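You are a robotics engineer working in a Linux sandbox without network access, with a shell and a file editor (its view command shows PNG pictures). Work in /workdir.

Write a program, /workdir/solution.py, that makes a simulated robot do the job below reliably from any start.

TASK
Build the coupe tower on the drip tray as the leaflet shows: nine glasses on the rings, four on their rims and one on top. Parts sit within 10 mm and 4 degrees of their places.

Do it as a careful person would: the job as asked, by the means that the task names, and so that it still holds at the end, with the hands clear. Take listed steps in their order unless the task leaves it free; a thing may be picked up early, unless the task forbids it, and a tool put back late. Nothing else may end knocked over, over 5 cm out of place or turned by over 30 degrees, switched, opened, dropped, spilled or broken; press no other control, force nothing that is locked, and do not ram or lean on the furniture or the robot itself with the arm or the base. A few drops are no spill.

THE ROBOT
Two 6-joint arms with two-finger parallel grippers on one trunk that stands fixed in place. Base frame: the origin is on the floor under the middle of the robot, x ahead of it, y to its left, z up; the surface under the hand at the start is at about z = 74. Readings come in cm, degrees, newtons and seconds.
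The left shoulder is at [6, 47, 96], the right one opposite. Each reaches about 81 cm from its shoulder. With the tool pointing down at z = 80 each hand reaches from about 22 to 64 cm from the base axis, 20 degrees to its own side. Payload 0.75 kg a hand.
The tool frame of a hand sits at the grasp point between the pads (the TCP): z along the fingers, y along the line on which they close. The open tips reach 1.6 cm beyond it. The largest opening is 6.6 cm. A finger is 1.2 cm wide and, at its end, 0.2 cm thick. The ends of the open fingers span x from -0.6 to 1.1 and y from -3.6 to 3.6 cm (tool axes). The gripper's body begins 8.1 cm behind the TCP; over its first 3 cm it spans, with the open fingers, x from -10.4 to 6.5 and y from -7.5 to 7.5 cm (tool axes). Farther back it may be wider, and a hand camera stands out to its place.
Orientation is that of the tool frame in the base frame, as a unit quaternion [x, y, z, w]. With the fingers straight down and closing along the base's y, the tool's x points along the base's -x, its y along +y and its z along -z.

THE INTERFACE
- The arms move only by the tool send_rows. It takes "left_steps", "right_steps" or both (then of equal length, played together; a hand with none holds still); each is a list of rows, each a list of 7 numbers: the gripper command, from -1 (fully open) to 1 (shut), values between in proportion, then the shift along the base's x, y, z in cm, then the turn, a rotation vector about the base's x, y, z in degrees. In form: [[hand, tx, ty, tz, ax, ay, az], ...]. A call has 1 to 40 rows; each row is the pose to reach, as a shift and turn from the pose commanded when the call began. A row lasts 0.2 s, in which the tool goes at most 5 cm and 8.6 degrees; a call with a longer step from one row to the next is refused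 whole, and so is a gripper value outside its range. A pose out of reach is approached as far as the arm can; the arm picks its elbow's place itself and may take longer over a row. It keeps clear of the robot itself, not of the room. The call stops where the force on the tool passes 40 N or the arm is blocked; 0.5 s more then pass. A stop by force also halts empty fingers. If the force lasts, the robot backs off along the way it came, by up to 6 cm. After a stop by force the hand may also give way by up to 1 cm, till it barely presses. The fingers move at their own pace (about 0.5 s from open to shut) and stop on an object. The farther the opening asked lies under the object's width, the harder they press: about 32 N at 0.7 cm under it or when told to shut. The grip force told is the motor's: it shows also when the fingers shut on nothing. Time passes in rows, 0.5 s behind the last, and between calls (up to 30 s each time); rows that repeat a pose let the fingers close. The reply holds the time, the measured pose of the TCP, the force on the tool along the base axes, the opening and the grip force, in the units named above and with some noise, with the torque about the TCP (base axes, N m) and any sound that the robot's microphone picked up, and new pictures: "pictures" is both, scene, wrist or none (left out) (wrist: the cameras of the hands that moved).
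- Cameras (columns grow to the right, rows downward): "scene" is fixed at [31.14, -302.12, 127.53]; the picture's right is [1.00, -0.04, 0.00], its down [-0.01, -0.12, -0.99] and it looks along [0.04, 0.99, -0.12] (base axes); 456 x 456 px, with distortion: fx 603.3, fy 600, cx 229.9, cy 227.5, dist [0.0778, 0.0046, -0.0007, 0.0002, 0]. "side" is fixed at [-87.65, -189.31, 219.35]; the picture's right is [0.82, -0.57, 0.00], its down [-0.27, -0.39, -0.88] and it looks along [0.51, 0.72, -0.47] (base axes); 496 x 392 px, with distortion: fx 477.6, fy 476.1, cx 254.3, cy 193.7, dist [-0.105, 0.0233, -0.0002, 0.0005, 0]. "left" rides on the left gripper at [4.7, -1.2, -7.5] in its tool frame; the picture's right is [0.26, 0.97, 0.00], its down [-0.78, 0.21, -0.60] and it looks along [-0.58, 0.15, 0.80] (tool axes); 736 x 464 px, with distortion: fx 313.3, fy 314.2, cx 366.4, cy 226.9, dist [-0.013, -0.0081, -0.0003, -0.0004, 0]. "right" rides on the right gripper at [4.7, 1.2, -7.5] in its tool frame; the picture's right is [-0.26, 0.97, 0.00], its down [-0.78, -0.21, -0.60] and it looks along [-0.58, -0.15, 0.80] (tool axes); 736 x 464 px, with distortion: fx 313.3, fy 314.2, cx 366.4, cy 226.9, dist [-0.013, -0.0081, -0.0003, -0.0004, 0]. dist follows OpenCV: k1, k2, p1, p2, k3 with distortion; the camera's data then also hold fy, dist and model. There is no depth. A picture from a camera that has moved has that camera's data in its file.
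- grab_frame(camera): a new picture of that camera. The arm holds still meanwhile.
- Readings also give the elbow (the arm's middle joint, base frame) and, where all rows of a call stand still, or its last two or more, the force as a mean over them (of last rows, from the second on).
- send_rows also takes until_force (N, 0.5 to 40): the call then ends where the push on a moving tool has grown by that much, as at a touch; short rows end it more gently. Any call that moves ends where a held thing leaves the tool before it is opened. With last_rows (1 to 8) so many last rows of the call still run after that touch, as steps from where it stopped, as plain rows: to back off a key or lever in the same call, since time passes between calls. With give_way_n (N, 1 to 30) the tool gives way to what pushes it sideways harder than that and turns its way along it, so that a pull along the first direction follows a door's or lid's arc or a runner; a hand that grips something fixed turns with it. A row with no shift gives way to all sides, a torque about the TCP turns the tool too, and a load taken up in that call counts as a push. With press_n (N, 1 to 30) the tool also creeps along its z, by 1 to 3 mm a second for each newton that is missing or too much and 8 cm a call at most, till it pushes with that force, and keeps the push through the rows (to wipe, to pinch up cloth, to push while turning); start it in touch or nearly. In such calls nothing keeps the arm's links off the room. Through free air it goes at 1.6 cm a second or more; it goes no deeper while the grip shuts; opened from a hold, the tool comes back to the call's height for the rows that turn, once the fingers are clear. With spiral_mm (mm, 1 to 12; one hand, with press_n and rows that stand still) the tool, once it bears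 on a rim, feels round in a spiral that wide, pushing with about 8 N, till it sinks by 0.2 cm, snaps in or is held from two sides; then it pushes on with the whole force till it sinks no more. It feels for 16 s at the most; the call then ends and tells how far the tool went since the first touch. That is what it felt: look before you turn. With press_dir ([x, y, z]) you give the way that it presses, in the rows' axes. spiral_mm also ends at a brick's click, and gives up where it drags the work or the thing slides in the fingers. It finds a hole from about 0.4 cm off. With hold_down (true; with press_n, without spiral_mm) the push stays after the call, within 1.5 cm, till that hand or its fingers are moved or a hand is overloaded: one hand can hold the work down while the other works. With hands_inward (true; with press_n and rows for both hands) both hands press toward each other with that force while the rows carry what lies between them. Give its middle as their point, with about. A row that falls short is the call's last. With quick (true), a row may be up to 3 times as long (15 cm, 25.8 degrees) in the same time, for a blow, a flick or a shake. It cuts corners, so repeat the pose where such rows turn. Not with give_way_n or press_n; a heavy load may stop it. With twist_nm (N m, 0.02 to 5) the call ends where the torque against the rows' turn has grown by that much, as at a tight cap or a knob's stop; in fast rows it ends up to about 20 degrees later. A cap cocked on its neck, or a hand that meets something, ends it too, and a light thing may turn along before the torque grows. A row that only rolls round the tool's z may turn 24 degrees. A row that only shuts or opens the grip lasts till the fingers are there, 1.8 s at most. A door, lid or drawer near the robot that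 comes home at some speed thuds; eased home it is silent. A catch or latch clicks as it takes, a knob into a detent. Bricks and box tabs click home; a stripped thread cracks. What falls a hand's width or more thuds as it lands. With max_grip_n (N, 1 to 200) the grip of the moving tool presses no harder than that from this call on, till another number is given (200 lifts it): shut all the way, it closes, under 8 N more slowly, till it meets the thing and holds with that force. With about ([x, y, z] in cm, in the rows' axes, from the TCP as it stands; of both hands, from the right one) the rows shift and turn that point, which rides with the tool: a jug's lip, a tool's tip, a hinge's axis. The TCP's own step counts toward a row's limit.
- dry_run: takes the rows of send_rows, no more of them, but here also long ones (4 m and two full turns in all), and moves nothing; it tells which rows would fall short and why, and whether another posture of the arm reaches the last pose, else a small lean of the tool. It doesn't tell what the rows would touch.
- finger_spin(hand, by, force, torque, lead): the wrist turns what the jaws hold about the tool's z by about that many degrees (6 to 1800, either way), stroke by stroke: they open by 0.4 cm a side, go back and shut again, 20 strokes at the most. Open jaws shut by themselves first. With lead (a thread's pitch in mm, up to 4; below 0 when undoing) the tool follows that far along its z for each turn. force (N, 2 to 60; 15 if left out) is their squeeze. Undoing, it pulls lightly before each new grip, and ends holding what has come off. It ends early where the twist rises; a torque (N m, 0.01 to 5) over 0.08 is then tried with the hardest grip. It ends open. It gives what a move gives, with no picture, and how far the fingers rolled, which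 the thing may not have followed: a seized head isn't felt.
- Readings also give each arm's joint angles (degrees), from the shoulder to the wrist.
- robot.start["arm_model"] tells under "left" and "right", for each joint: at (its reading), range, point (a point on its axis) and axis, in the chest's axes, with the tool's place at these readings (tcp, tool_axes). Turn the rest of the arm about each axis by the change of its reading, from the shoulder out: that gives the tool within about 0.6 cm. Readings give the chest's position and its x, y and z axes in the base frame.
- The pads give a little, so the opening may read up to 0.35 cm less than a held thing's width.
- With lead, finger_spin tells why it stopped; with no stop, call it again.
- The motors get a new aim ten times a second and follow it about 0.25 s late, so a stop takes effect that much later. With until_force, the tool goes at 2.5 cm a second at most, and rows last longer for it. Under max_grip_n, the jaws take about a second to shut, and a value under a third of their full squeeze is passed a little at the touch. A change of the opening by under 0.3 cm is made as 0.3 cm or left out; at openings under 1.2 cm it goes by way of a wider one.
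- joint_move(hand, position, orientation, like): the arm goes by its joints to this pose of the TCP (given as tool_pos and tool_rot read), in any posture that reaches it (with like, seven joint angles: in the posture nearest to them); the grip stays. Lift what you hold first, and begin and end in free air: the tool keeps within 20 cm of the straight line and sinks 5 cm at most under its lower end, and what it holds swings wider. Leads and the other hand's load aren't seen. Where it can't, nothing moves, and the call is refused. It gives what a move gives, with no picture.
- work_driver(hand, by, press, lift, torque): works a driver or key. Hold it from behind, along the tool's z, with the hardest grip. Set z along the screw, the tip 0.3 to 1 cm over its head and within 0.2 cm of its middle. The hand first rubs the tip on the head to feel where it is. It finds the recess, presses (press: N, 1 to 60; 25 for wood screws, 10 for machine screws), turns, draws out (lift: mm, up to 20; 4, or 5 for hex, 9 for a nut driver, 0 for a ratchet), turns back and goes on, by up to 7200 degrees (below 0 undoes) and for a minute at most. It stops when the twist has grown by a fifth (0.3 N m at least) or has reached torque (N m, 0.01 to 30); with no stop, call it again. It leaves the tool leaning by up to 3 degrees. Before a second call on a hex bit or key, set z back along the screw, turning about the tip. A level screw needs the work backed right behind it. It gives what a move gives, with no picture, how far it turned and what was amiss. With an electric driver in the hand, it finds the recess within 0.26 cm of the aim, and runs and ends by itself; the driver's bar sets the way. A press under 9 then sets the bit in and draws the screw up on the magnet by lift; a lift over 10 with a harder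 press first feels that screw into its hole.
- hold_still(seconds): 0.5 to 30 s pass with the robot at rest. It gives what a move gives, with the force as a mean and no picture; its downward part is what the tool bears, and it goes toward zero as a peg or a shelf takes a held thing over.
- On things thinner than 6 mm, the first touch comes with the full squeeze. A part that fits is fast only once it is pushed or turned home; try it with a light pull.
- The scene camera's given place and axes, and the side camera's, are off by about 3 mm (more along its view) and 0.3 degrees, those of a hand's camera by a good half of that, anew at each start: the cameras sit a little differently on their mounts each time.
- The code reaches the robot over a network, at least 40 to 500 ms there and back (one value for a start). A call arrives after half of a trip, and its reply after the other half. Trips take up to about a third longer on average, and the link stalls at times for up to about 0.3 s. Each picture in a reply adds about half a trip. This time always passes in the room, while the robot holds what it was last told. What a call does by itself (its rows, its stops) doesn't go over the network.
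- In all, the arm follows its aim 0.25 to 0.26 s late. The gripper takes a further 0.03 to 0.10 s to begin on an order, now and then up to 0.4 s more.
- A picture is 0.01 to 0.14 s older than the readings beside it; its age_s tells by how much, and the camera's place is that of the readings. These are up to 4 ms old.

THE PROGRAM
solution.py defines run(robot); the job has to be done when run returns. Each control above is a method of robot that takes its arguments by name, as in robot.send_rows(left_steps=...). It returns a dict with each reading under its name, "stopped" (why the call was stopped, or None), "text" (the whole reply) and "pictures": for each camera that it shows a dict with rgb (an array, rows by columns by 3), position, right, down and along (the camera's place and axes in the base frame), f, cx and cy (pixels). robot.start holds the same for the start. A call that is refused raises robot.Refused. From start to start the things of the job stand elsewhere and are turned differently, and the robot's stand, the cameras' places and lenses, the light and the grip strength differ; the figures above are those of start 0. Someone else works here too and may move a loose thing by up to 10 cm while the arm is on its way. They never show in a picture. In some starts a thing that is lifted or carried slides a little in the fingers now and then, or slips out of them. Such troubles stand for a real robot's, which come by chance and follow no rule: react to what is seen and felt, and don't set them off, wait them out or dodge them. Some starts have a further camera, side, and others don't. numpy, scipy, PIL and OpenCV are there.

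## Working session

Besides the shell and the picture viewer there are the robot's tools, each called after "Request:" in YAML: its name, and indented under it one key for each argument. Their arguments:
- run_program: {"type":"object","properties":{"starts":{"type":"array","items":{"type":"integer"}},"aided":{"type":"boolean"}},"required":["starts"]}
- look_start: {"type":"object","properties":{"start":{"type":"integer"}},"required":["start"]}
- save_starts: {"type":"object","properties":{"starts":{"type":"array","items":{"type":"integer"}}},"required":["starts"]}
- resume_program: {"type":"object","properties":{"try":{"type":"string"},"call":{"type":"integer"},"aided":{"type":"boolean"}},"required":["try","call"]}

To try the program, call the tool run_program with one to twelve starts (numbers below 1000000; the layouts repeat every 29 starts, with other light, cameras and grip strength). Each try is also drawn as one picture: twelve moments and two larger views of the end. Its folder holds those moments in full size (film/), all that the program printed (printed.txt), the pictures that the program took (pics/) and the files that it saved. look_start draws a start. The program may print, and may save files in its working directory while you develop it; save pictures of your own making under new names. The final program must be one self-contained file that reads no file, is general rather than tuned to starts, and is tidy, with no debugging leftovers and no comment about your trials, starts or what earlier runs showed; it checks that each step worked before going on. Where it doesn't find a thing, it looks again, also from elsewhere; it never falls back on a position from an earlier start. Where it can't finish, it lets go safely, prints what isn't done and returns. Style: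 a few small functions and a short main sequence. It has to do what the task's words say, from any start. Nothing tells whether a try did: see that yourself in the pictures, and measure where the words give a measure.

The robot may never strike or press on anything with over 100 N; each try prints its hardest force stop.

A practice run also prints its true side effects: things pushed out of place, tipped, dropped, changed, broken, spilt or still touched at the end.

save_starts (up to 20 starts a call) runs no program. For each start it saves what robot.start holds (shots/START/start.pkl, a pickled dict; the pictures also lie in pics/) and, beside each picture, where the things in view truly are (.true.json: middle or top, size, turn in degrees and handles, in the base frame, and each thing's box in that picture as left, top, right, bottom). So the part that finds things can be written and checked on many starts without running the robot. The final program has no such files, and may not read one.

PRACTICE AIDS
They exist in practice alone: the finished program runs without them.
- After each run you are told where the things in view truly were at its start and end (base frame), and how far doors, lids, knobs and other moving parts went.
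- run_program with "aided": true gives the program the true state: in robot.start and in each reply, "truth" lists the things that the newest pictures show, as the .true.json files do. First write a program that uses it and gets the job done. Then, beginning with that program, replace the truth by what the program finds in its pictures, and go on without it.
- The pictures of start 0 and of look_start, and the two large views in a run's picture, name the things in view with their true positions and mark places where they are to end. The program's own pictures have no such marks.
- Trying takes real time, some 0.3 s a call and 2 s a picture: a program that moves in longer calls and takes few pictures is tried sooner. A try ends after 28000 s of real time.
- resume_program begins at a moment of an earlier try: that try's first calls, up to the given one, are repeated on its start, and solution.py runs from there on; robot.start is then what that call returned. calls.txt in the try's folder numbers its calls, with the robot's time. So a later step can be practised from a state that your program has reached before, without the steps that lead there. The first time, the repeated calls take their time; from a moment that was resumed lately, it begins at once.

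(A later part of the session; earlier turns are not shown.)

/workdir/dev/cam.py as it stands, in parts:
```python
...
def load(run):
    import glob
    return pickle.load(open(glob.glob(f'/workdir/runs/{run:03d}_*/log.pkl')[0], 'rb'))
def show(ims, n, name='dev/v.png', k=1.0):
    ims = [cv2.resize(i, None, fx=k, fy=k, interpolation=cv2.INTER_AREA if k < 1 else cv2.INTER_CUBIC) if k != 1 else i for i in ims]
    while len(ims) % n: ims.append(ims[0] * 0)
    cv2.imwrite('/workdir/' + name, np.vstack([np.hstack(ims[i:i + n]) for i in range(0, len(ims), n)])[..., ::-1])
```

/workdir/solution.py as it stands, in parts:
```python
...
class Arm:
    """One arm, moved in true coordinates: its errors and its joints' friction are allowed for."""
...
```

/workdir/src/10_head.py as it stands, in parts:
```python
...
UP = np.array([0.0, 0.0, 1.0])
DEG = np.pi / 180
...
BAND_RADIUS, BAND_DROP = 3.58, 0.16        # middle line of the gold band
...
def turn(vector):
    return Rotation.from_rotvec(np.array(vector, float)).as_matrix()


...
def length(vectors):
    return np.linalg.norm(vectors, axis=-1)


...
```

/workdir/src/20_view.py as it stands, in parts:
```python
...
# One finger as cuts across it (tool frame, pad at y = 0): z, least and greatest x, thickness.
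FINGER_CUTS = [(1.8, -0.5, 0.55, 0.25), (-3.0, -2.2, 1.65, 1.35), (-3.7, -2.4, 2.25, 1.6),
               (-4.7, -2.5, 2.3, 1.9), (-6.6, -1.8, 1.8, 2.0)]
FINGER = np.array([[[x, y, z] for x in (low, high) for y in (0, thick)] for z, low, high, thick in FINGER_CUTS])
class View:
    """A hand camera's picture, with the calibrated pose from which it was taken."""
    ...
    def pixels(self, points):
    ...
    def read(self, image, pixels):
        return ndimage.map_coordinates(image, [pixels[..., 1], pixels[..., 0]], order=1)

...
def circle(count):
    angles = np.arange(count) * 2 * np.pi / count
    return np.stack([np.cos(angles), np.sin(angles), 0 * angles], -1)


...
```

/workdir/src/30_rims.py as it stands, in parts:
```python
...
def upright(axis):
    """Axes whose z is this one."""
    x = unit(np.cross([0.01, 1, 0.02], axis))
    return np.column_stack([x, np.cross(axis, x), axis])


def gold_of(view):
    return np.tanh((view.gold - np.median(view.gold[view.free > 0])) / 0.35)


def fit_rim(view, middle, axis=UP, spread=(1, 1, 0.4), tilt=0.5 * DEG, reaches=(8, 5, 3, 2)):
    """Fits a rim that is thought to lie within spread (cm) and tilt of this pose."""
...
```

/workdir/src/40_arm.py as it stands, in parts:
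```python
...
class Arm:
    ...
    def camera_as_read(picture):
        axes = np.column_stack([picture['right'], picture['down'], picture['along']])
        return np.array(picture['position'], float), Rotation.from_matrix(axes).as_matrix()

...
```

```bash
cd /workdir; for f in dev/harness.py dev/lib.py dev/e5.py dev/t1.py dev/t2.py dev/base2.py dev/e4.py; do echo "#### $f"; cat $f; done
```

```text
#### dev/harness.py

# ---- dev harness
import pickle, time
LOG = []
def note(kind, **k):
    LOG.append(dict(kind=kind, **k))
class Spy:
    def __init__(s, robot):
        s._r = robot; s.start = robot.start; s.Refused = robot.Refused; s.n = 0; s.truth = {}; s.clock = 0
    def __getattr__(s, name):
        f = getattr(s._r, name)
        def call(**k):
            r = f(**k); s.n += 1; s.last = r; s.clock = r.get('clock', s.clock)
            return r
        return call
_look, _follow, _fingers = Arm.look, Arm.follow, Arm.fingers
def _caller():
    import sys
    f = sys._getframe(2); out = []
    while f and len(out) < 3:
        out.append(f.f_code.co_name); f = f.f_back
    return out
def look(s):
    v = _look(s); r = s.robot.last; pic = dict(r['pictures'][s.name])
    pic['rgb'] = cv2.imencode('.png', pic['rgb'])[1]
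    v.index = len(LOG)
    note('look', arm=s.name, n=s.robot.n, pic=pic, q=v.q, camera=(v.position, v.axes), tool=v.tool, width=s.width, truth=r.get('truth'), errors=s.errors.copy(), mount=s.mount, shoulder=s.shoulder, by=_caller(), clock=s.robot.clock)
    return v
def follow(s, path, *a, **k):
    q0 = s.q; play = s.play.copy(); c0 = s.command
    try:
        return _follow(s, path, *a, **k)
    finally:
        note('move', arm=s.name, n=s.robot.n, q0=q0, c0=c0, path=np.array(path), q=s.q, command=s.command, slack=s.slack, play=play, err=s.tool()[0] - s.tool(path[-1])[0], tool=s.tool(), width=s.width, text=s.robot.last['text'], stopped=s.robot.last['stopped'], by=_caller(), clock=s.robot.clock)
def fingers(s, *a, **k):
    try:
        return _fingers(s, *a, **k)
    finally:
        note('fingers', arm=s.name, n=s.robot.n, q=s.q, tool=s.tool(), width=s.width, text=s.robot.last['text'], by=_caller(), clock=s.robot.clock)
Arm.look, Arm.follow, Arm.fingers = look, follow, fingers
_run = run
def run(robot):
    t = time.process_time()
    try:
        _run(Spy(robot))
    finally:
        note('end', cpu=time.process_time() - t, start={k: v for k, v in robot.start.items() if k != 'pictures'})
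        pickle.dump(LOG, open('log.pkl', 'wb'))
#### dev/lib.py
import sys,glob,pickle; sys.path.insert(0,'/workdir/dev')
src=''.join(open(f).read() for f in sorted(glob.glob('/workdir/src/*.py')))
exec(compile(src,'src','exec'))
from cam import show
np.set_printoptions(precision=2,suppress=True,linewidth=220)
def runs(n,start='*'):
    return sorted(glob.glob(f'/workdir/runs/{n:03d}_start{start}'))
def loadrun(d):
    L=pickle.load(open(d+'/log.pkl','rb')); return L
def rgb_of(l): return cv2.imdecode(l['pic']['rgb'],-1)
def view_of(l):
    pic=dict(l['pic']); pic['rgb']=rgb_of(l)
    v=View(pic,l['q'],l['camera'],l['tool'],l['width']); v.rgb=pic['rgb']; return v
def to_world(L):
    tr=[l for l in L if l['kind']=='tray'][0]['tray']
    t=[t for l in L if l['kind']=='look' and l['truth'] for t in l['truth'] if t['name']=='drip tray']
    if t: c=np.array(t[0]['centre'][:2]+[MAT_Z])
    else: c=np.array([min((38.5,43.5,48.5,53.5),key=lambda x:abs(x-tr[0][0])),min((-3,2,7),key=lambda y:abs(y-tr[0][1])),MAT_Z])
    return lambda p: tr[0]+tr[1]@(np.array(p)-c)
def draw_rim(im,v,middle,axis,col,k=1):
    P=v.pixels(middle+(circle(40)*BAND_RADIUS-UP*BAND_DROP)@upright(axis).T)
    for p in P:
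        if abs(p).max()<3000: cv2.circle(im,tuple(((p*k+(k-1)/2)*16).astype(int)),16,col,-1,cv2.LINE_AA,4)
def draw_mask(im,v):
    cs,_=cv2.findContours((v.free<.5).astype(np.uint8),cv2.RETR_LIST,cv2.CHAIN_APPROX_NONE); cv2.drawContours(im,cs,-1,(0,255,255),1)
#### dev/e5.py
def run(robot):
    arms = [Arm(robot, n) for n in ('left', 'right')]
    for arm in arms:
        arm.resync(); rise(arm, 102); park(arm)
    tray = find_tray(arms[0])
    print('tray', tray[0].round(2), np.degrees(turn_between(tray[1], np.eye(3))).round(1))
    note('tray', tray=tray)
    for arm in arms:
        calibrate(arm, tray)
        print(arm.name, len(arm.sightings), (arm.errors / np.r_[[DEG]*6,[1]*6,[DEG]*8]).round(2))
        for x, y in ((-8, 24), (8, 24), (22, 28), (18, 42), (4, 40), (-10, 40)):
            arm.follow([posture_to_see(arm, tray[0] + [x, y * arm.side, HEIGHT], 24)], 4.0)
            arm.look()
        park(arm)
#### dev/t1.py
from lib import *
import time
ims=[]
for d in runs(8):
    L=loadrun(d); W=to_world(L)
    T={tuple(t['centre']) for l in L if l['kind']=='look' for t in l['truth'] if t['name']=='coupe'}
    T=np.array([W([x,y,82.87]) for x,y,z in T]); hits=np.zeros(len(T),int); E={'left':[],'right':[]}
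    for k,l in enumerate([l for l in L if l['kind']=='look' and l['by'][0]=='run']):
        v=view_of(l); t0=time.time(); rims=search_rims(v,TABLE_Z+HEIGHT); dt=time.time()-t0
        im=v.rgb.copy(); draw_mask(im,v)
        for r in rims:
            i=length(T-r.middle).argmin(); e=r.middle-T[i]
            if length(e)>1.5: print('FALSE',d,k,r.middle,r.in_view,r.traced)
            else: hits[i]+=1; E[l['arm']].append([*e,r.traced/r.in_view])
            draw_rim(im,v,r.middle,r.axis,(255,0,0))
        if k in(2,9): ims.append(im)
    print(d,hits,round(dt,2))
    for a in E: e=np.array(E[a]); print(a,'mean',e.mean(0),'std',e.std(0),'max',np.abs(e).max(0),'minshare',e[:,3].min().round(2))
show(ims,2)
#### dev/t2.py
from lib import *
import cam
ims=[]
for d in runs(8)[:2]:
    L=loadrun(d)
    for k,l in enumerate([l for l in L if l['kind']=='look' and l['by'][0]=='run']):
        if k==(2 if '19' in d[-3:] else 9):
            v=view_of(l); im=v.rgb.copy(); draw_mask(im,v); ims.append(im)
L=[l for l in cam.load(7) if l['r'].get('pictures')]
for l in (L[2],L[5]):
    p=l['r']['pictures']['right']; c=Arm.camera_as_read(p); r=l['r']
    tool=(np.array(r['right_tool_pos']),Rotation.from_quat(r['right_tool_rot']).as_matrix())
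    c=(c[0]+tool[1]@[-0.01,-0.13,0.09],tool[1]@turn(np.array([0,-.36,0])*DEG)@tool[1].T@c[1])
    v=View(p,None,c,tool,r['right_width']); im=p['rgb'].copy(); draw_mask(im,v); ims.append(im)
show(ims,2)
#### dev/base2.py
import pickle
import numpy as np
import cv2
from scipy.spatial.transform import Rotation as Rot

LOG = []
UP = np.array([0., 0, 1])
JOINTS = [0, 1, 3, 4, 5, 6]

def turn(w):
    return cv2.Rodrigues(np.asarray(w, float))[0]

def angle(R):
    return Rot.from_matrix(R).as_rotvec()

def pinch_axes(phi, alpha, beta, side):
    phi, alpha, beta = np.radians([phi, alpha, beta])
    u = np.array([np.cos(phi), np.sin(phi), 0])
    w = -UP * np.cos(alpha) - u * np.sin(alpha)
    y = side * (u * np.cos(alpha) - UP * np.sin(alpha))
    z = w * np.cos(beta) + np.cross(UP, u) * np.sin(beta)
    return np.column_stack([np.cross(y, z), y, z]), u, w

class Arm:
    def __init__(s, robot, name, cal=None):
        s.robot, s.name = robot, name
        m = robot.start['arm_model'][name]; o = np.array(robot.start['chest position'])
        s.at = np.radians(m['at'])[JOINTS]; s.pt = np.array(m['point'])[JOINTS] + o
        s.ax = np.array(m['axis'])[JOINTS]; s.ax /= np.linalg.norm(s.ax, axis=1, keepdims=True)
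        s.tcp = np.array(m['tcp']) + o; s.R0 = Rot.from_matrix(np.array(m['tool_axes']).T).as_matrix()
        s.off, s.shift = (np.radians(cal[:6]), np.array(cal[6:9])) if cal else (np.zeros(6), np.zeros(3))
        s.take(robot.start)
        s.cq = s.q.copy(); s.grip = -1.0
        s.slack = np.zeros(6)
        s.play = np.c_[np.zeros(6), np.radians([.15, 1.1, .45, .25, .15, .2])]
        s.cov = np.array([np.diag([np.radians(.7) ** 2, (b * .4) ** 2]) for b in s.play[:, 1]])
    def fk(s, q):
        R, t, P, A = np.eye(3), np.zeros(3), [], []
        for pt, ax, a in zip(s.pt, s.ax, q - s.at):
            P.append(R @ pt + t); A.append(R @ ax)
            r = turn(ax * a); t = t + R @ (pt - r @ pt); R = R @ r
        return R @ s.tcp + t, R @ s.R0, np.array(P), np.array(A)
    def ik(s, p, R, q):
        for _ in range(30):
            p0, R0, P, A = s.fk(q)
            e = np.r_[p - p0, angle(R @ R0.T) * 20]
            if np.abs(e).max() < 1e-3: break
            J = np.c_[np.cross(A, p0 - P), A * 20].T
            q = q + np.linalg.solve(J.T @ J + 1e-2 * np.eye(6), J.T @ e)
        return q
    def take(s, r):
        s.r = r
        s.q = s.ik(np.array(r[s.name + '_tool_pos']), Rot.from_quat(r[s.name + '_tool_rot']).as_matrix(), np.radians(r[s.name + '_joint angles'])[JOINTS])
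    def pose(s):
        p, R = s.fk(s.q + s.off)[:2]
        return p + s.shift, R
    def go(s, p, R, width=None, step=2.5, deg=5.0, hold=1, tag='', **kw):
        if width is not None: s.grip = 1 - width / 3.3
        p0, R0 = s.pose(); w = angle(R @ R0.T)
        n = int(max(1, np.ceil(np.linalg.norm(p - p0) / step), np.ceil(np.degrees(np.linalg.norm(w)) / deg)))
        cp, cR = s.fk(s.cq)[:2]
        q, rows, q0 = s.q, [], s.q
        for k in np.arange(1, n + 1) / n:
            qn = s.ik(p0 + (p - p0) * k - s.shift, turn(w * k) @ R0, q + s.off) - s.off
            s.slack = np.clip(s.slack + (qn - q) / np.radians(.1), -1, 1); q = qn
            s.cq = q + s.play[:, 0] + s.play[:, 1] * s.slack
            a, B = s.fk(s.cq)[:2]
            rows.append([float(v) for v in (s.grip, *(a - cp), *np.degrees(angle(B @ cR.T)))])
        r = s.robot.send_rows(**{s.name + '_steps': rows + rows[-1:] * hold}, **kw)
        s.take(r)
        far = np.abs(q - q0).max()
        for i in range(6):
            h = np.array([1, s.slack[i]])
            s.cov[i] += np.diag([(np.radians(.03) + .01 * far) ** 2, (s.play[i, 1] * (.02 + .2 * far)) ** 2])
            g = s.cov[i] @ h / (h @ s.cov[i] @ h + np.radians(.06) ** 2)
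            s.play[i] += g * (s.cq[i] - s.q[i] - h @ s.play[i]); s.cov[i] -= np.outer(g, h @ s.cov[i])
        s.note(tag, r, goal=(p, R))
        return r
    def fingers(s, width, rows=3, tag='', **kw):
        s.grip = 1 - width / 3.3
        r = s.robot.send_rows(**{s.name + '_steps': [[s.grip, 0, 0, 0, 0, 0, 0]] * rows}, **kw)
        s.take(r); s.note(tag, r)
        return r
    def note(s, tag, r, **k):
        LOG.append(dict(arm=s.name, tag=tag, pose=s.pose(), q=s.q, cq=s.cq, slack=s.slack, play=s.play.copy(), r={a: b for a, b in r.items()}, **k))

def dump():
    pickle.dump(LOG, open('log.pkl', 'wb'))
#### dev/e4.py
def run(robot):
    try:
        main(robot)
    finally:
        dump()

def main(robot):
    a = Arm(robot, 'right', [-0.02, 0.1, 0.35, -1.32, -0.82, -1.07, -0.37, 0.24, -0.08])
    o = Arm(robot, 'left', [-1.12, -0.11, 0.13, 3.26, -1.5, -0.16, -0.56, 0.29, -0.14])
    tests = [((36.4, -36.7), 0, 14, 0, 1, 1.2), ((46.2, -24.4), 0, 20, 0, 1, 1.6), ((51, -45.1), 50, 17, 22, 1, 1.3), ((58, -27), -50, 17, -22, 1, 1.3),
             ((35.6, -48), 130, 22, 0, 1, 2.0), ((26, -33.9), 130, 17, 0, 1, 0.9)]
    for (x, y), dphi, al, be, side, depth in tests:
        phi = np.degrees(np.arctan2(-47 - y, 6 - x)) + dphi
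        R, u, w = pinch_axes(phi, al, be, side)
        g = np.array([x, y, 82.9])
        tip = g + u * 3.6 + w * depth
        p = tip - R[:, 2] * 1.6
        a.go(a.pose()[0] * [1, 1, 0] + [0, 0, 96], a.pose()[1], tag='up')
        if abs(np.degrees(np.linalg.norm(angle(R @ a.pose()[1].T)))) > 100:
            mid = pinch_axes(phi - 90, 0, 0, 1)[0]
            mid = mid if mid[0, 0] < 0 else pinch_axes(phi - 90, 0, 0, -1)[0]
            a.go(p + [0, 0, 13], mid, tag='mid')
        a.go(p - R[:, 2] * 10, R, width=2.4, tag='high', pictures='wrist')
        a.go(p - R[:, 2] * 3, R, tag='hover', pictures='wrist')
        a.go(p - R[:, 2] * 1.2, R, step=1, tag='in1')
        a.go(p, R, step=0.6, tag='in', pictures='wrist')
        a.fingers(0, tag='shut', pictures='wrist')
        a.go(p + UP * 4, R, step=1, tag='lift', pictures='wrist')
        a.go(p + UP * 12, R, tag='lift2')
        a.go(p + UP * 12 + [0, 8, 0], R, step=4, tag='side')
        a.go(p + UP * 12, R, step=4, tag='back', pictures='wrist')
        for h in (4, 1.5, 0.6, 0.2, 0):
            a.go(p + UP * h, R, step=1.5, tag='down')
        a.fingers(1.8, tag='open', pictures='wrist')
        a.go(p - R[:, 2] * 4, R, step=1, tag='out', pictures='wrist')
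    dump()
```

```bash
cd /workdir; cat dev/cam.py; ls start0/pics; nproc; free -g
```

```text
import numpy as np, cv2, pickle
from scipy.spatial.transform import Rotation as Rot
class Cam:
    def __init__(s, pic):
        s.rgb = pic['rgb']
        s.p = np.array(pic['position'], float)
        M = np.array([pic['right'], pic['down'], pic['along']], float).T
        u, _, vt = np.linalg.svd(M); s.R = u @ vt
        s.f = np.array([pic['f'], pic.get('fy', pic['f'])]); s.c = np.array([pic['cx'], pic['cy']])
        s.d = np.array(pic.get('dist', [0] * 5), float)
    def pix(s, Pc):
        z = np.maximum(Pc[..., 2:3], 1e-3)
        xy = Pc[..., :2] / z
        x, y = xy[..., 0], xy[..., 1]
        r2 = np.minimum(x * x + y * y, 3.0)
        k1, k2, p1, p2, k3 = s.d
        g = 1 + r2 * (k1 + r2 * (k2 + r2 * k3))
        return np.stack([x * g + 2 * p1 * x * y + p2 * (r2 + 2 * x * x), y * g + p1 * (r2 + 2 * y * y) + 2 * p2 * x * y], -1) * s.f + s.c
    def proj(s, P, p=None, R=None):
        p = s.p if p is None else p; R = s.R if R is None else R
        return s.pix((np.asarray(P, float) - p) @ R)
    def rect(s, x0, x1, y0, y1, z, res, p=None, R=None):
        xs = np.arange(x1, x0, -res); ys = np.arange(y1, y0, -res)
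        P = np.stack(np.broadcast_arrays(xs[:, None], ys[None], z), -1)
        uv = s.proj(P, p, R).astype(np.float32)
        return cv2.remap(s.rgb, uv[..., 0], uv[..., 1], cv2.INTER_LINEAR)
def load(run):
    import glob
    return pickle.load(open(glob.glob(f'/workdir/runs/{run:03d}_*/log.pkl')[0], 'rb'))
def show(ims, n, name='dev/v.png', k=1.0):
    ims = [cv2.resize(i, None, fx=k, fy=k, interpolation=cv2.INTER_AREA if k < 1 else cv2.INTER_CUBIC) if k != 1 else i for i in ims]
    while len(ims) % n: ims.append(ims[0] * 0)
    cv2.imwrite('/workdir/' + name, np.vstack([np.hstack(ims[i:i + n]) for i in range(0, len(ims), n)])[..., ::-1])
000_left.json
000_left.png
000_right.json
000_right.png
000_scene.json
000_scene.png
000_side.json
000_side.png
2
               total        used        free      shared  buff/cache   available
Mem:               3           0           3           0           0           3
Swap:              0           0           0
```

View /workdir/dev/v.png

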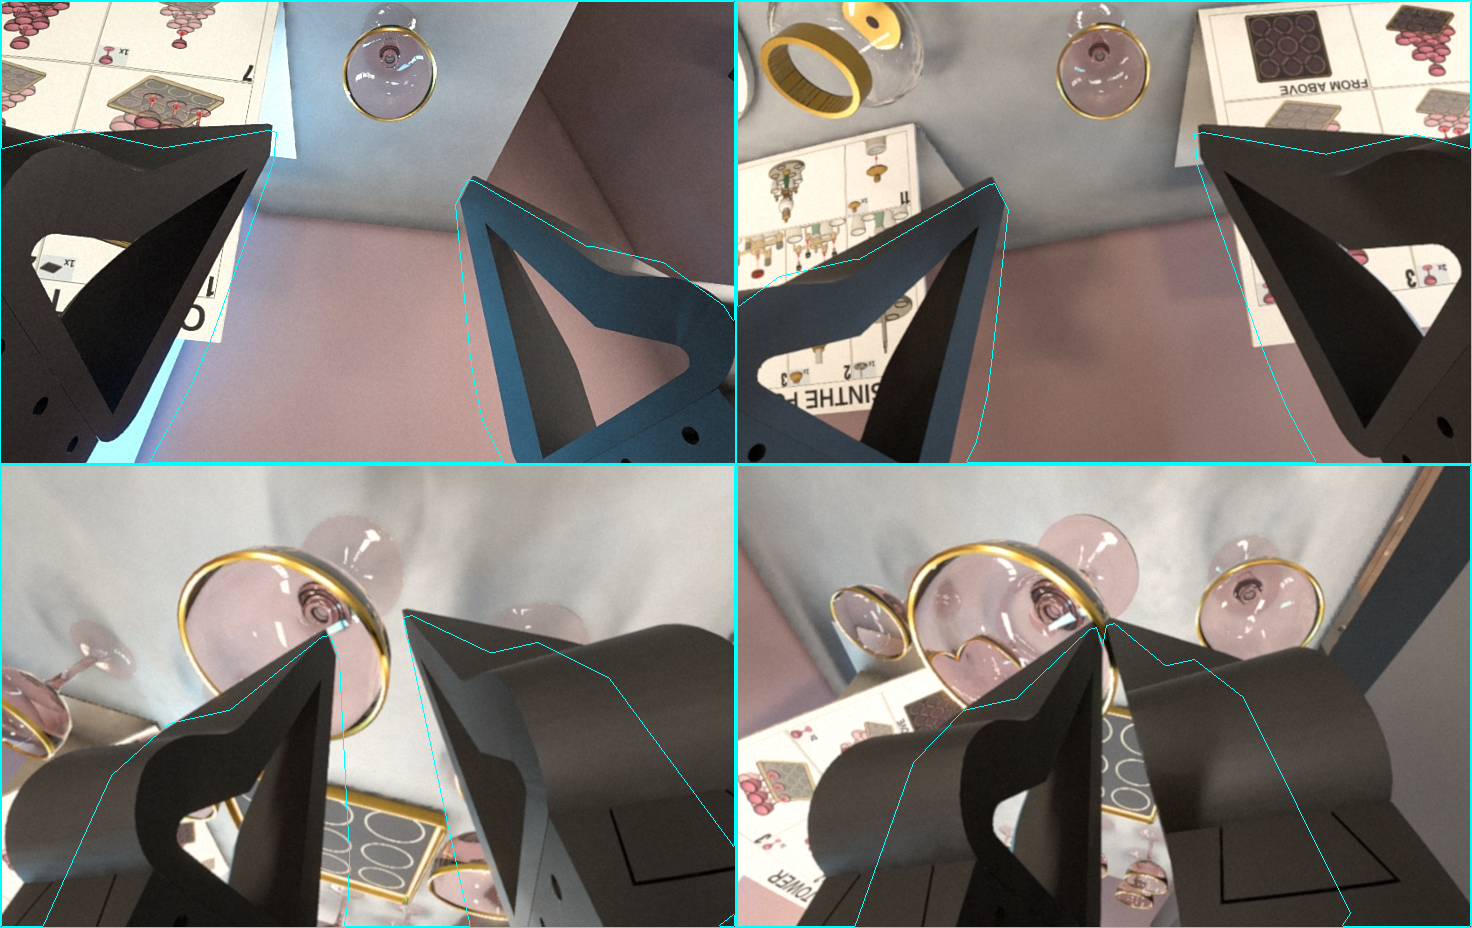

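View /workdir/start0/pics/000_side.png

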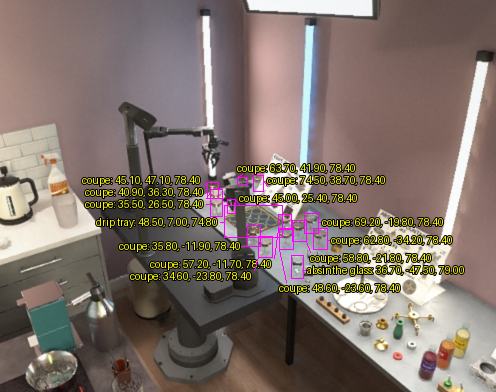

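```bash
cd /workdir; python3 - <<'E'
import re
s=open('src/20_view.py').read()
s=s.replace("""FINGER_CUTS = [(1.8, -0.5, 0.55, 0.25), (-3.0, -2.2, 1.65, 1.35), (-3.7, -2.4, 2.25, 1.6),
               (-4.7, -2.5, 2.3, 1.9), (-6.6, -1.8, 1.8, 2.0)]""","""FINGER_CUTS = [(1.8, -0.4, 0.68, 0.25), (-3.0, -1.7, 1.8, 2.0), (-3.6, -1.9, 2.2, 3.2),
               (-4.6, -2.1, 2.4, 3.4), (-6.6, -1.8, 1.8, 3.4)]""")
open('src/20_view.py','w').write(s)
E
cd dev; python3 t2.py
```

```text
(no output)
```

View /workdir/dev/v.png

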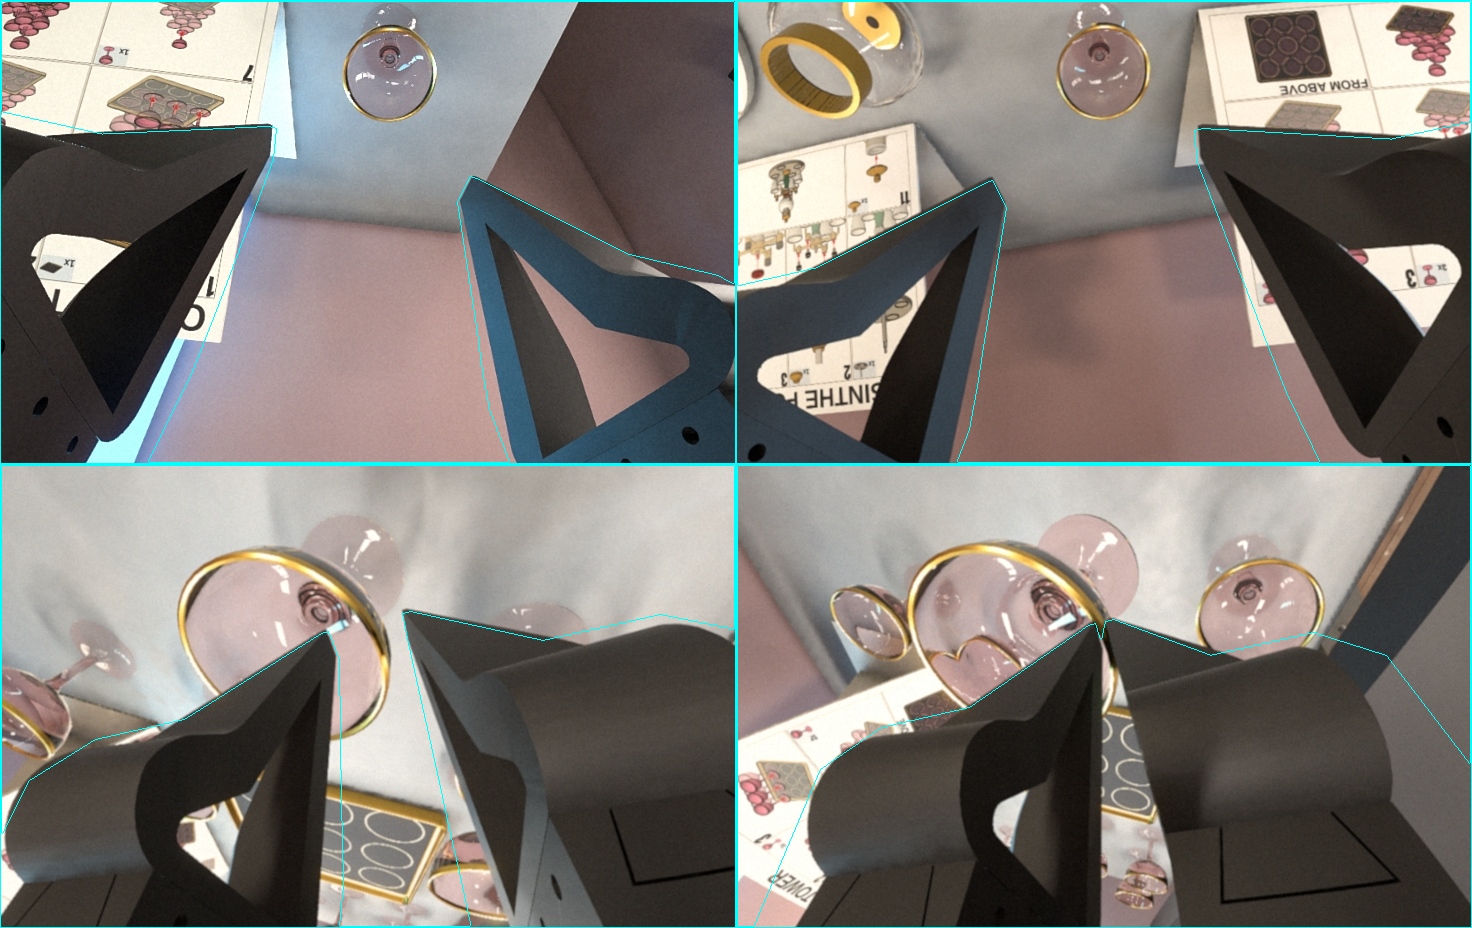

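```bash
cd /workdir; sed -i 's/FINGER_CUTS = \[(1.8, -0.4, 0.68, 0.25), (-3.0, -1.7, 1.8, 2.0), (-3.6, -1.9, 2.2, 3.2),/FINGER_CUTS = [(1.8, -0.4, 0.72, 0.3), (-3.0, -1.6, 1.85, 2.0), (-3.6, -1.8, 2.2, 3.0),/; s/(-4.6, -2.1, 2.4, 3.4), (-6.6, -1.8, 1.8, 3.4)\]/(-4.6, -1.9, 2.4, 3.2), (-6.6, -1.7, 1.8, 3.2)]/' src/20_view.py; cd dev; cat > t3.py <<'E'
from lib import *
import cam
L=[l for l in cam.load(7) if l['r'].get('pictures')]
for l in L[:14]:
    print(l['tag'],l['r']['right_width'],[t for t in l['r']['truth'] if t['name']=='coupe' and length(np.array(t['centre'])-l['pose'][0])<8])
E
python3 t3.py; cat /workdir/start0/pics/000_right.json; ls /workdir/shots/0/pics
```

```text
high 2.41 []
hover 2.41 []
in 2.41 [{'name': 'coupe', 'centre': [36.4, -36.7, 78.4], 'size': [7.4, 7.4, 8.9], 'yaw': -89.0, 'tilt': 0, 'foot_top_z': [74.0, 82.9]}]
shut 0.32 [{'name': 'coupe', 'centre': [36.6, -36.6, 78.5], 'size': [7.4, 7.4, 8.9], 'yaw': -93.0, 'tilt': 1, 'foot_top_z': [74.0, 83.1]}]
lift 0.32 [{'name': 'coupe', 'centre': [37.1, -36.7, 83.0], 'size': [7.4, 7.4, 8.9], 'yaw': -93.0, 'tilt': 1, 'foot_top_z': [78.5, 87.5]}]
back 0.32 [{'name': 'coupe', 'centre': [36.4, -36.5, 90.6], 'size': [7.4, 7.4, 8.9], 'yaw': -92.0, 'tilt': 2, 'foot_top_z': [86.1, 95.2]}]
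open 1.84 [{'name': 'coupe', 'centre': [36.5, -36.8, 78.4], 'size': [7.4, 7.4, 8.9], 'yaw': -93.0, 'tilt': 0, 'foot_top_z': [74.0, 82.9]}]
out 1.84 []
high 2.45 []
hover 2.45 []
in 2.45 [{'name': 'coupe', 'centre': [46.2, -24.4, 78.4], 'size': [7.4, 7.4, 8.9], 'yaw': 95.0, 'tilt': 0, 'foot_top_z': [74.0, 82.9]}]
shut 0.36 [{'name': 'coupe', 'centre': [46.8, -24.2, 78.9], 'size': [7.4, 7.4, 8.9], 'yaw': 93.0, 'tilt': 6, 'foot_top_z': [73.9, 83.8]}]
lift 0.36 [{'name': 'coupe', 'centre': [46.8, -24.3, 82.9], 'size': [7.4, 7.4, 8.9], 'yaw': 93.0, 'tilt': 6, 'foot_top_z': [78.0, 87.8]}]
back 0.36 [{'name': 'coupe', 'centre': [47.0, -24.1, 91.1], 'size': [7.4, 7.4, 8.9], 'yaw': 95.0, 'tilt': 6, 'foot_top_z': [86.2, 96.0]}]
{"position": [23.29, -5.89, 102.3], "right": [0.2548, 0.967, -0.0107], "down": [0.781, -0.1991, 0.592], "along": [0.5703, -0.1591, -0.8059], "f": 313.3, "cx": 366.4, "cy": 226.9, "fy": 314.2, "dist": [-0.013, -0.0081, -0.0003, -0.0004, 0], "model": "radial", "age_s": 0.077}000_left.json
000_left.png
000_left.true.json
000_right.json
000_right.png
000_right.true.json
000_scene.json
000_scene.png
000_scene.true.json
000_side.json
000_side.png
000_side.true.json
```

```bash
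cd /workdir/dev; cat > t3.py <<'E'
from lib import *
import lib, cam
L=[l for l in cam.load(7) if l['r'].get('pictures')]
tests=[(36.4,-36.7),(46.2,-24.4),(51,-45.1),(58,-27),(35.6,-48),(26,-33.9)]
def mk(l):
    p=l['r']['pictures']['right']; c=Arm.camera_as_read(p); r=l['r']
    rd=(np.array(r['right_tool_pos']),Rotation.from_quat(r['right_tool_rot']).as_matrix())
    m=(rd[1].T@(c[0]-rd[0])+[-0.01,-0.13,0.09], turn(np.array([0,-.36,0])*DEG)@rd[1].T@c[1])
    tool=l['pose']
    v=View(p,None,(tool[0]+tool[1]@m[0],tool[1]@m[1]),tool,r['right_width']); v.rgb=p['rgb']; return v
ims=[]
for k,l in enumerate(L):
    v=mk(l); x,y=tests[k//8]
    T=[t for t in l['r']['truth'] if t['name']=='coupe']
    t=min(T,key=lambda t:length(np.array(t['centre'][:2])-[x,y]))
    c=np.array(t['centre']); g=c+UP*4.45
    if t['tilt']>2: g=g+0
    r=fit_rim(v,g,spread=(1,1,1),tilt=8*DEG,reaches=(25,14,8,5,3,2))
    cen=r.middle-r.axis*4.45
    print(l['tag'].ljust(6),'err',cen-c,'tilt',round(r.tilt/DEG,1),t['tilt'],'axis',r.axis[:2]/DEG,round(r.in_view,2),round(r.traced,2),'tool',v.tool[1].T@(r.middle-v.tool[0]),v.tool[1].T@r.axis)
    if l['tag'] in('lift',) :
        im=cv2.resize(v.rgb[:350,100:500],None,fx=1.5,fy=1.5,interpolation=cv2.INTER_CUBIC); 
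        for p in v.pixels(r.middle+(circle(60)*BAND_RADIUS-UP*BAND_DROP)@upright(r.axis).T):
            cv2.circle(im,tuple((((p-[100,0])*1.5+.25)*16).astype(int)),20,(0,0,255),-1,cv2.LINE_AA,4)
        ims.append(im)
show(ims,3)
E
python3 t3.py
```

```text
high   err [-0.1  -0.02 -0.33] tilt 1.7 0 axis [-1.22 -1.23] 0.98 0.87 tool [ 0.13 -3.75 11.76] [ 0.01 -0.18 -0.98]
hover  err [-0.13  0.06 -0.27] tilt 1.7 0 axis [-1.34 -1.  ] 0.78 0.65 tool [ 0.1  -3.63  4.64] [ 0.01 -0.21 -0.98]
in     err [-0.15  0.13 -0.24] tilt 2.0 0 axis [-1.28 -1.59] 0.74 0.54 tool [-0.05 -3.18  1.52] [ 0.02 -0.21 -0.98]
shut   err [-0.19  0.03 -0.15] tilt 2.5 1 axis [ 0.04 -2.52] 0.52 0.35 tool [ 0.15 -3.32  1.38] [ 0.04 -0.23 -0.97]
lift   err [-0.22 -0.02 -0.15] tilt 2.5 1 axis [-0.89 -2.31] 0.52 0.38 tool [ 0.18 -3.27  1.37] [ 0.04 -0.24 -0.97]
back   err [-0.02 -0.1  -0.21] tilt 1.8 2 axis [-0.27 -1.79] 0.52 0.32 tool [ 0.18 -3.33  1.49] [ 0.03 -0.23 -0.97]
open   err [-0.16  0.04 -0.23] tilt 1.9 0 axis [-1.33 -1.29] 0.72 0.52 tool [-0.   -3.21  1.52] [ 0.02 -0.22 -0.98]
out    err [-0.16 -0.02 -0.25] tilt 1.4 0 axis [-0.92 -1.  ] 0.78 0.65 tool [ 0.11 -2.56  5.88] [ 0.02 -0.24 -0.97]
high   err [-0.   -0.01 -0.31] tilt 1.7 0 axis [-1.05 -1.32] 0.96 0.82 tool [ 0.49 -3.74 10.89] [ 0.01 -0.3  -0.95]
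hover  err [-0.06  0.06 -0.26] tilt 2.1 0 axis [-1.2 -1.7] 0.79 0.5 tool [ 0.06 -3.32  4.61] [ 0.01 -0.3  -0.95]
in     err [-0.06  0.08 -0.21] tilt 2.4 0 axis [-0.96 -2.22] 0.75 0.39 tool [ 0.18 -3.14  1.49] [ 0.02 -0.32 -0.95]
shut   err [-0.24  0.17 -0.19] tilt 5.0 6 axis [-1.18 -4.89] 0.53 0.17 tool [ 0.3  -3.63  1.15] [ 0.06 -0.29 -0.96]
lift   err [-0.11 -0.05 -0.22] tilt 6.8 6 axis [-5.15 -4.46] 0.52 0.33 tool [ 0.32 -3.31  1.08] [ 0.02 -0.23 -0.97]
back   err [-0.1  -0.   -0.22] tilt 5.6 6 axis [-3.69 -4.26] 0.52 0.22 tool [ 0.25 -3.43  1.2 ] [ 0.04 -0.26 -0.96]
open   err [-0.11  0.26 -0.06] tilt 4.4 0 axis [-1.39 -4.21] 0.6 0.29 tool [ 0.27 -3.96  1.55] [ 0.05 -0.29 -0.96]
out    err [ 0.01 -0.04 -0.29] tilt 1.8 0 axis [-1.43 -1.09] 0.82 0.59 tool [ 0.16 -3.19  6.29] [ 0.01 -0.32 -0.95]
high   err [-0.23 -0.11 -0.42] tilt 1.5 0 axis [-1.2  -0.83] 0.94 0.83 tool [ 0.13 -3.22 11.7 ] [ 0.35 -0.25 -0.9 ]
hover  err [-0.26 -0.04 -0.37] tilt 1.3 0 axis [-1.01 -0.87] 0.76 0.54 tool [-0.04 -3.38  4.66] [ 0.36 -0.26 -0.9 ]
in     err [-0.27 -0.   -0.33] tilt 1.6 0 axis [-0.82 -1.38] 0.72 0.55 tool [-0.24 -3.04  1.62] [ 0.36 -0.27 -0.89]
shut   err [-0.28 -0.13 -0.29] tilt 4.9 4 axis [-3.   -3.88] 0.52 0.33 tool [ 0.15 -3.27  1.35] [ 0.37 -0.21 -0.91]
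lift   err [-0.28 -0.22 -0.27] tilt 5.1 4 axis [-3.29 -3.83] 0.52 0.33 tool [ 0.15 -3.27  1.36] [ 0.37 -0.21 -0.9 ]
back   err [-0.41 -0.38 -0.09] tilt 3.8 4 axis [-2.79 -2.57] 0.51 0.35 tool [ 0.13 -3.14  1.18] [ 0.35 -0.23 -0.91]
open   err [-0.26  0.05 -0.32] tilt 1.7 0 axis [-0.97 -1.33] 0.66 0.39 tool [-0.18 -3.77  1.81] [ 0.36 -0.27 -0.89]
out    err [-0.23 -0.03 -0.38] tilt 1.3 0 axis [-1.06 -0.67] 0.76 0.6 tool [-0.68 -3.27  6.3 ] [ 0.36 -0.28 -0.89]
high   err [-0.01 -0.21 -0.29] tilt 1.1 0 axis [-1.05 -0.16] 1.0 0.68 tool [ 0.38 -3.66 11.17] [-0.38 -0.27 -0.89]
hover  err [-0.08 -0.18 -0.25] tilt 1.0 0 axis [-0.98 -0.26] 0.82 0.62 tool [ 0.18 -3.46  4.47] [-0.34 -0.28 -0.9 ]
in     err [-0.12 -0.15 -0.25] tilt 1.3 0 axis [-1.24 -0.2 ] 0.77 0.53 tool [ 0.33 -3.46  1.55] [-0.35 -0.27 -0.9 ]
shut   err [-0.11 -0.26 -0.32] tilt 3.0 2 axis [-2.97  0.54] 0.57 0.39 tool [ 0.63 -3.36  1.33] [-0.36 -0.24 -0.9 ]
lift   err [-0.06 -0.24 -0.34] tilt 3.4 2 axis [-3.    1.51] 0.57 0.42 tool [ 0.64 -3.34  1.36] [-0.36 -0.23 -0.9 ]
```

View /workdir/dev/v.png

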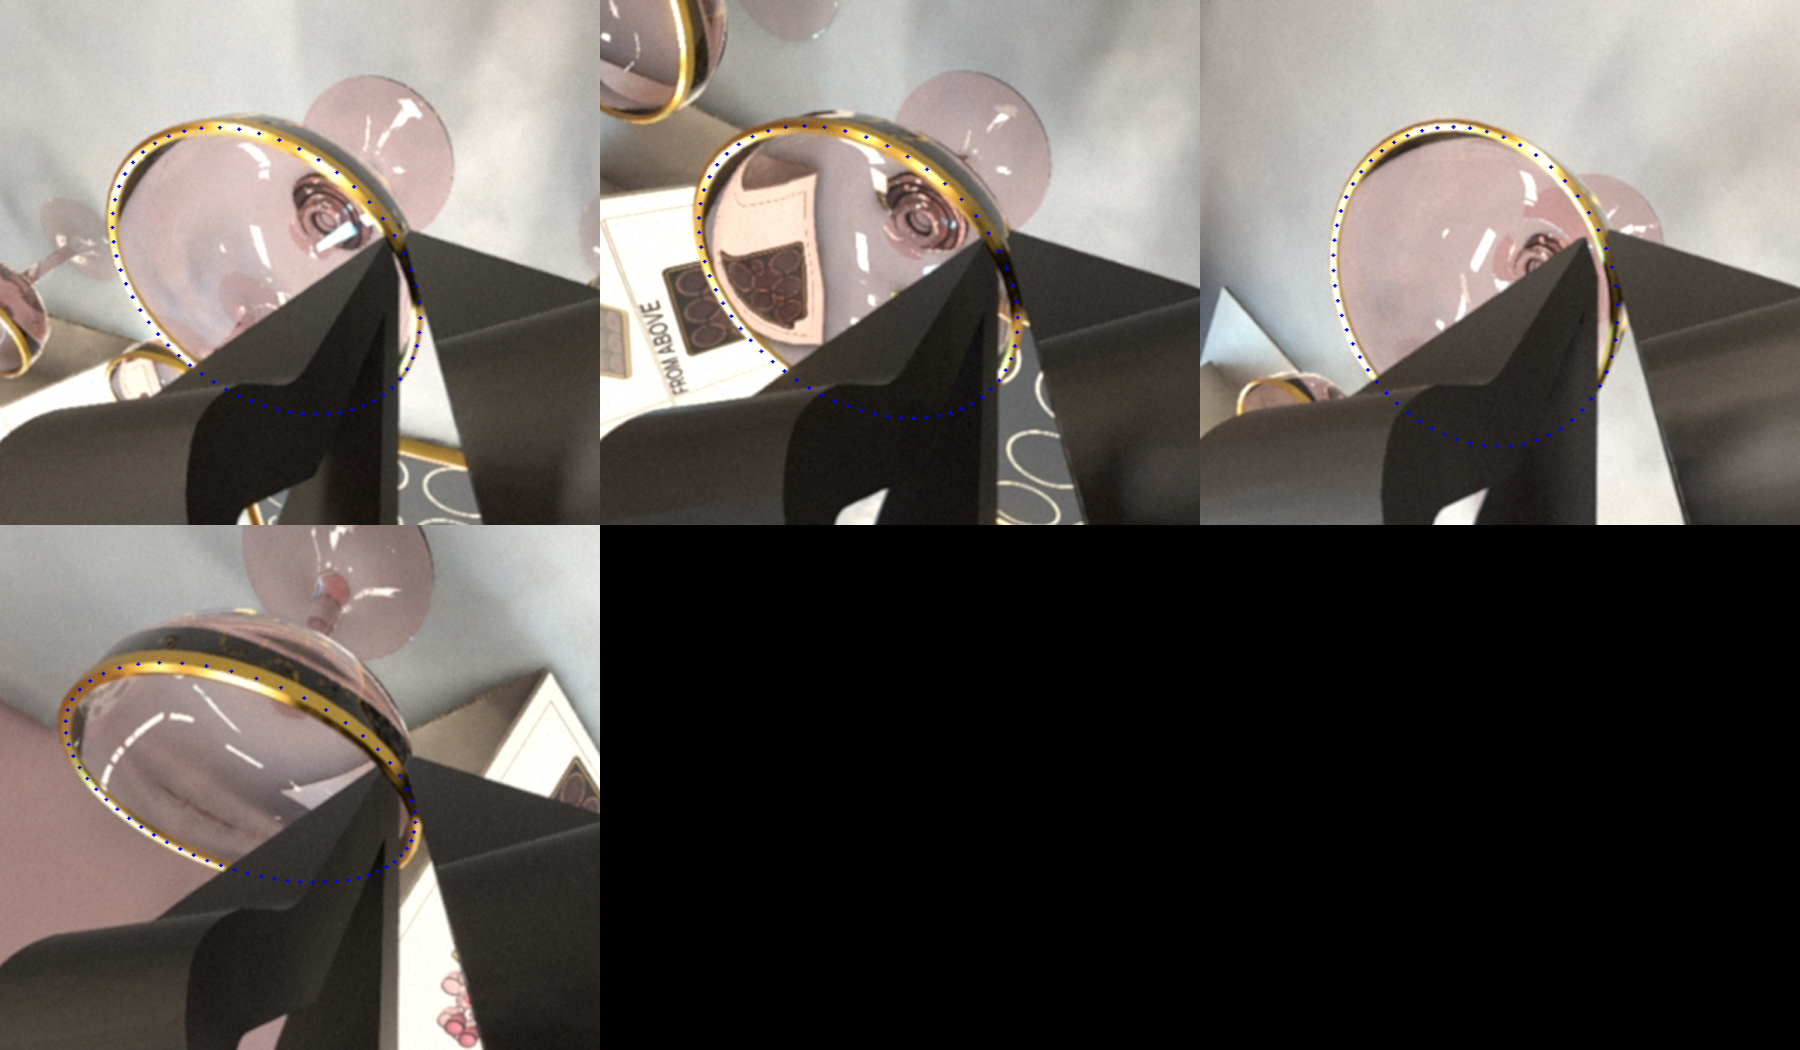

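```bash
cd /workdir/dev; cat > t4.py <<'E'
exec(open('t3.py').read().split('ims=[]')[0])
ims=[]
for k in (4,20,28):
    v=mk(L[k])
    ims.append(v.rgb[60:320,120:420])
for k in (4,20,28):
    v=mk(L[k])
    g=gold_of(v)[60:320,120:420]
    ims.append(np.repeat(np.clip(g*200+60,0,255).astype(np.uint8)[...,None],3,2))
show(ims,3,k=2.2)
E
python3 t4.py
```

```text
(no output)
```

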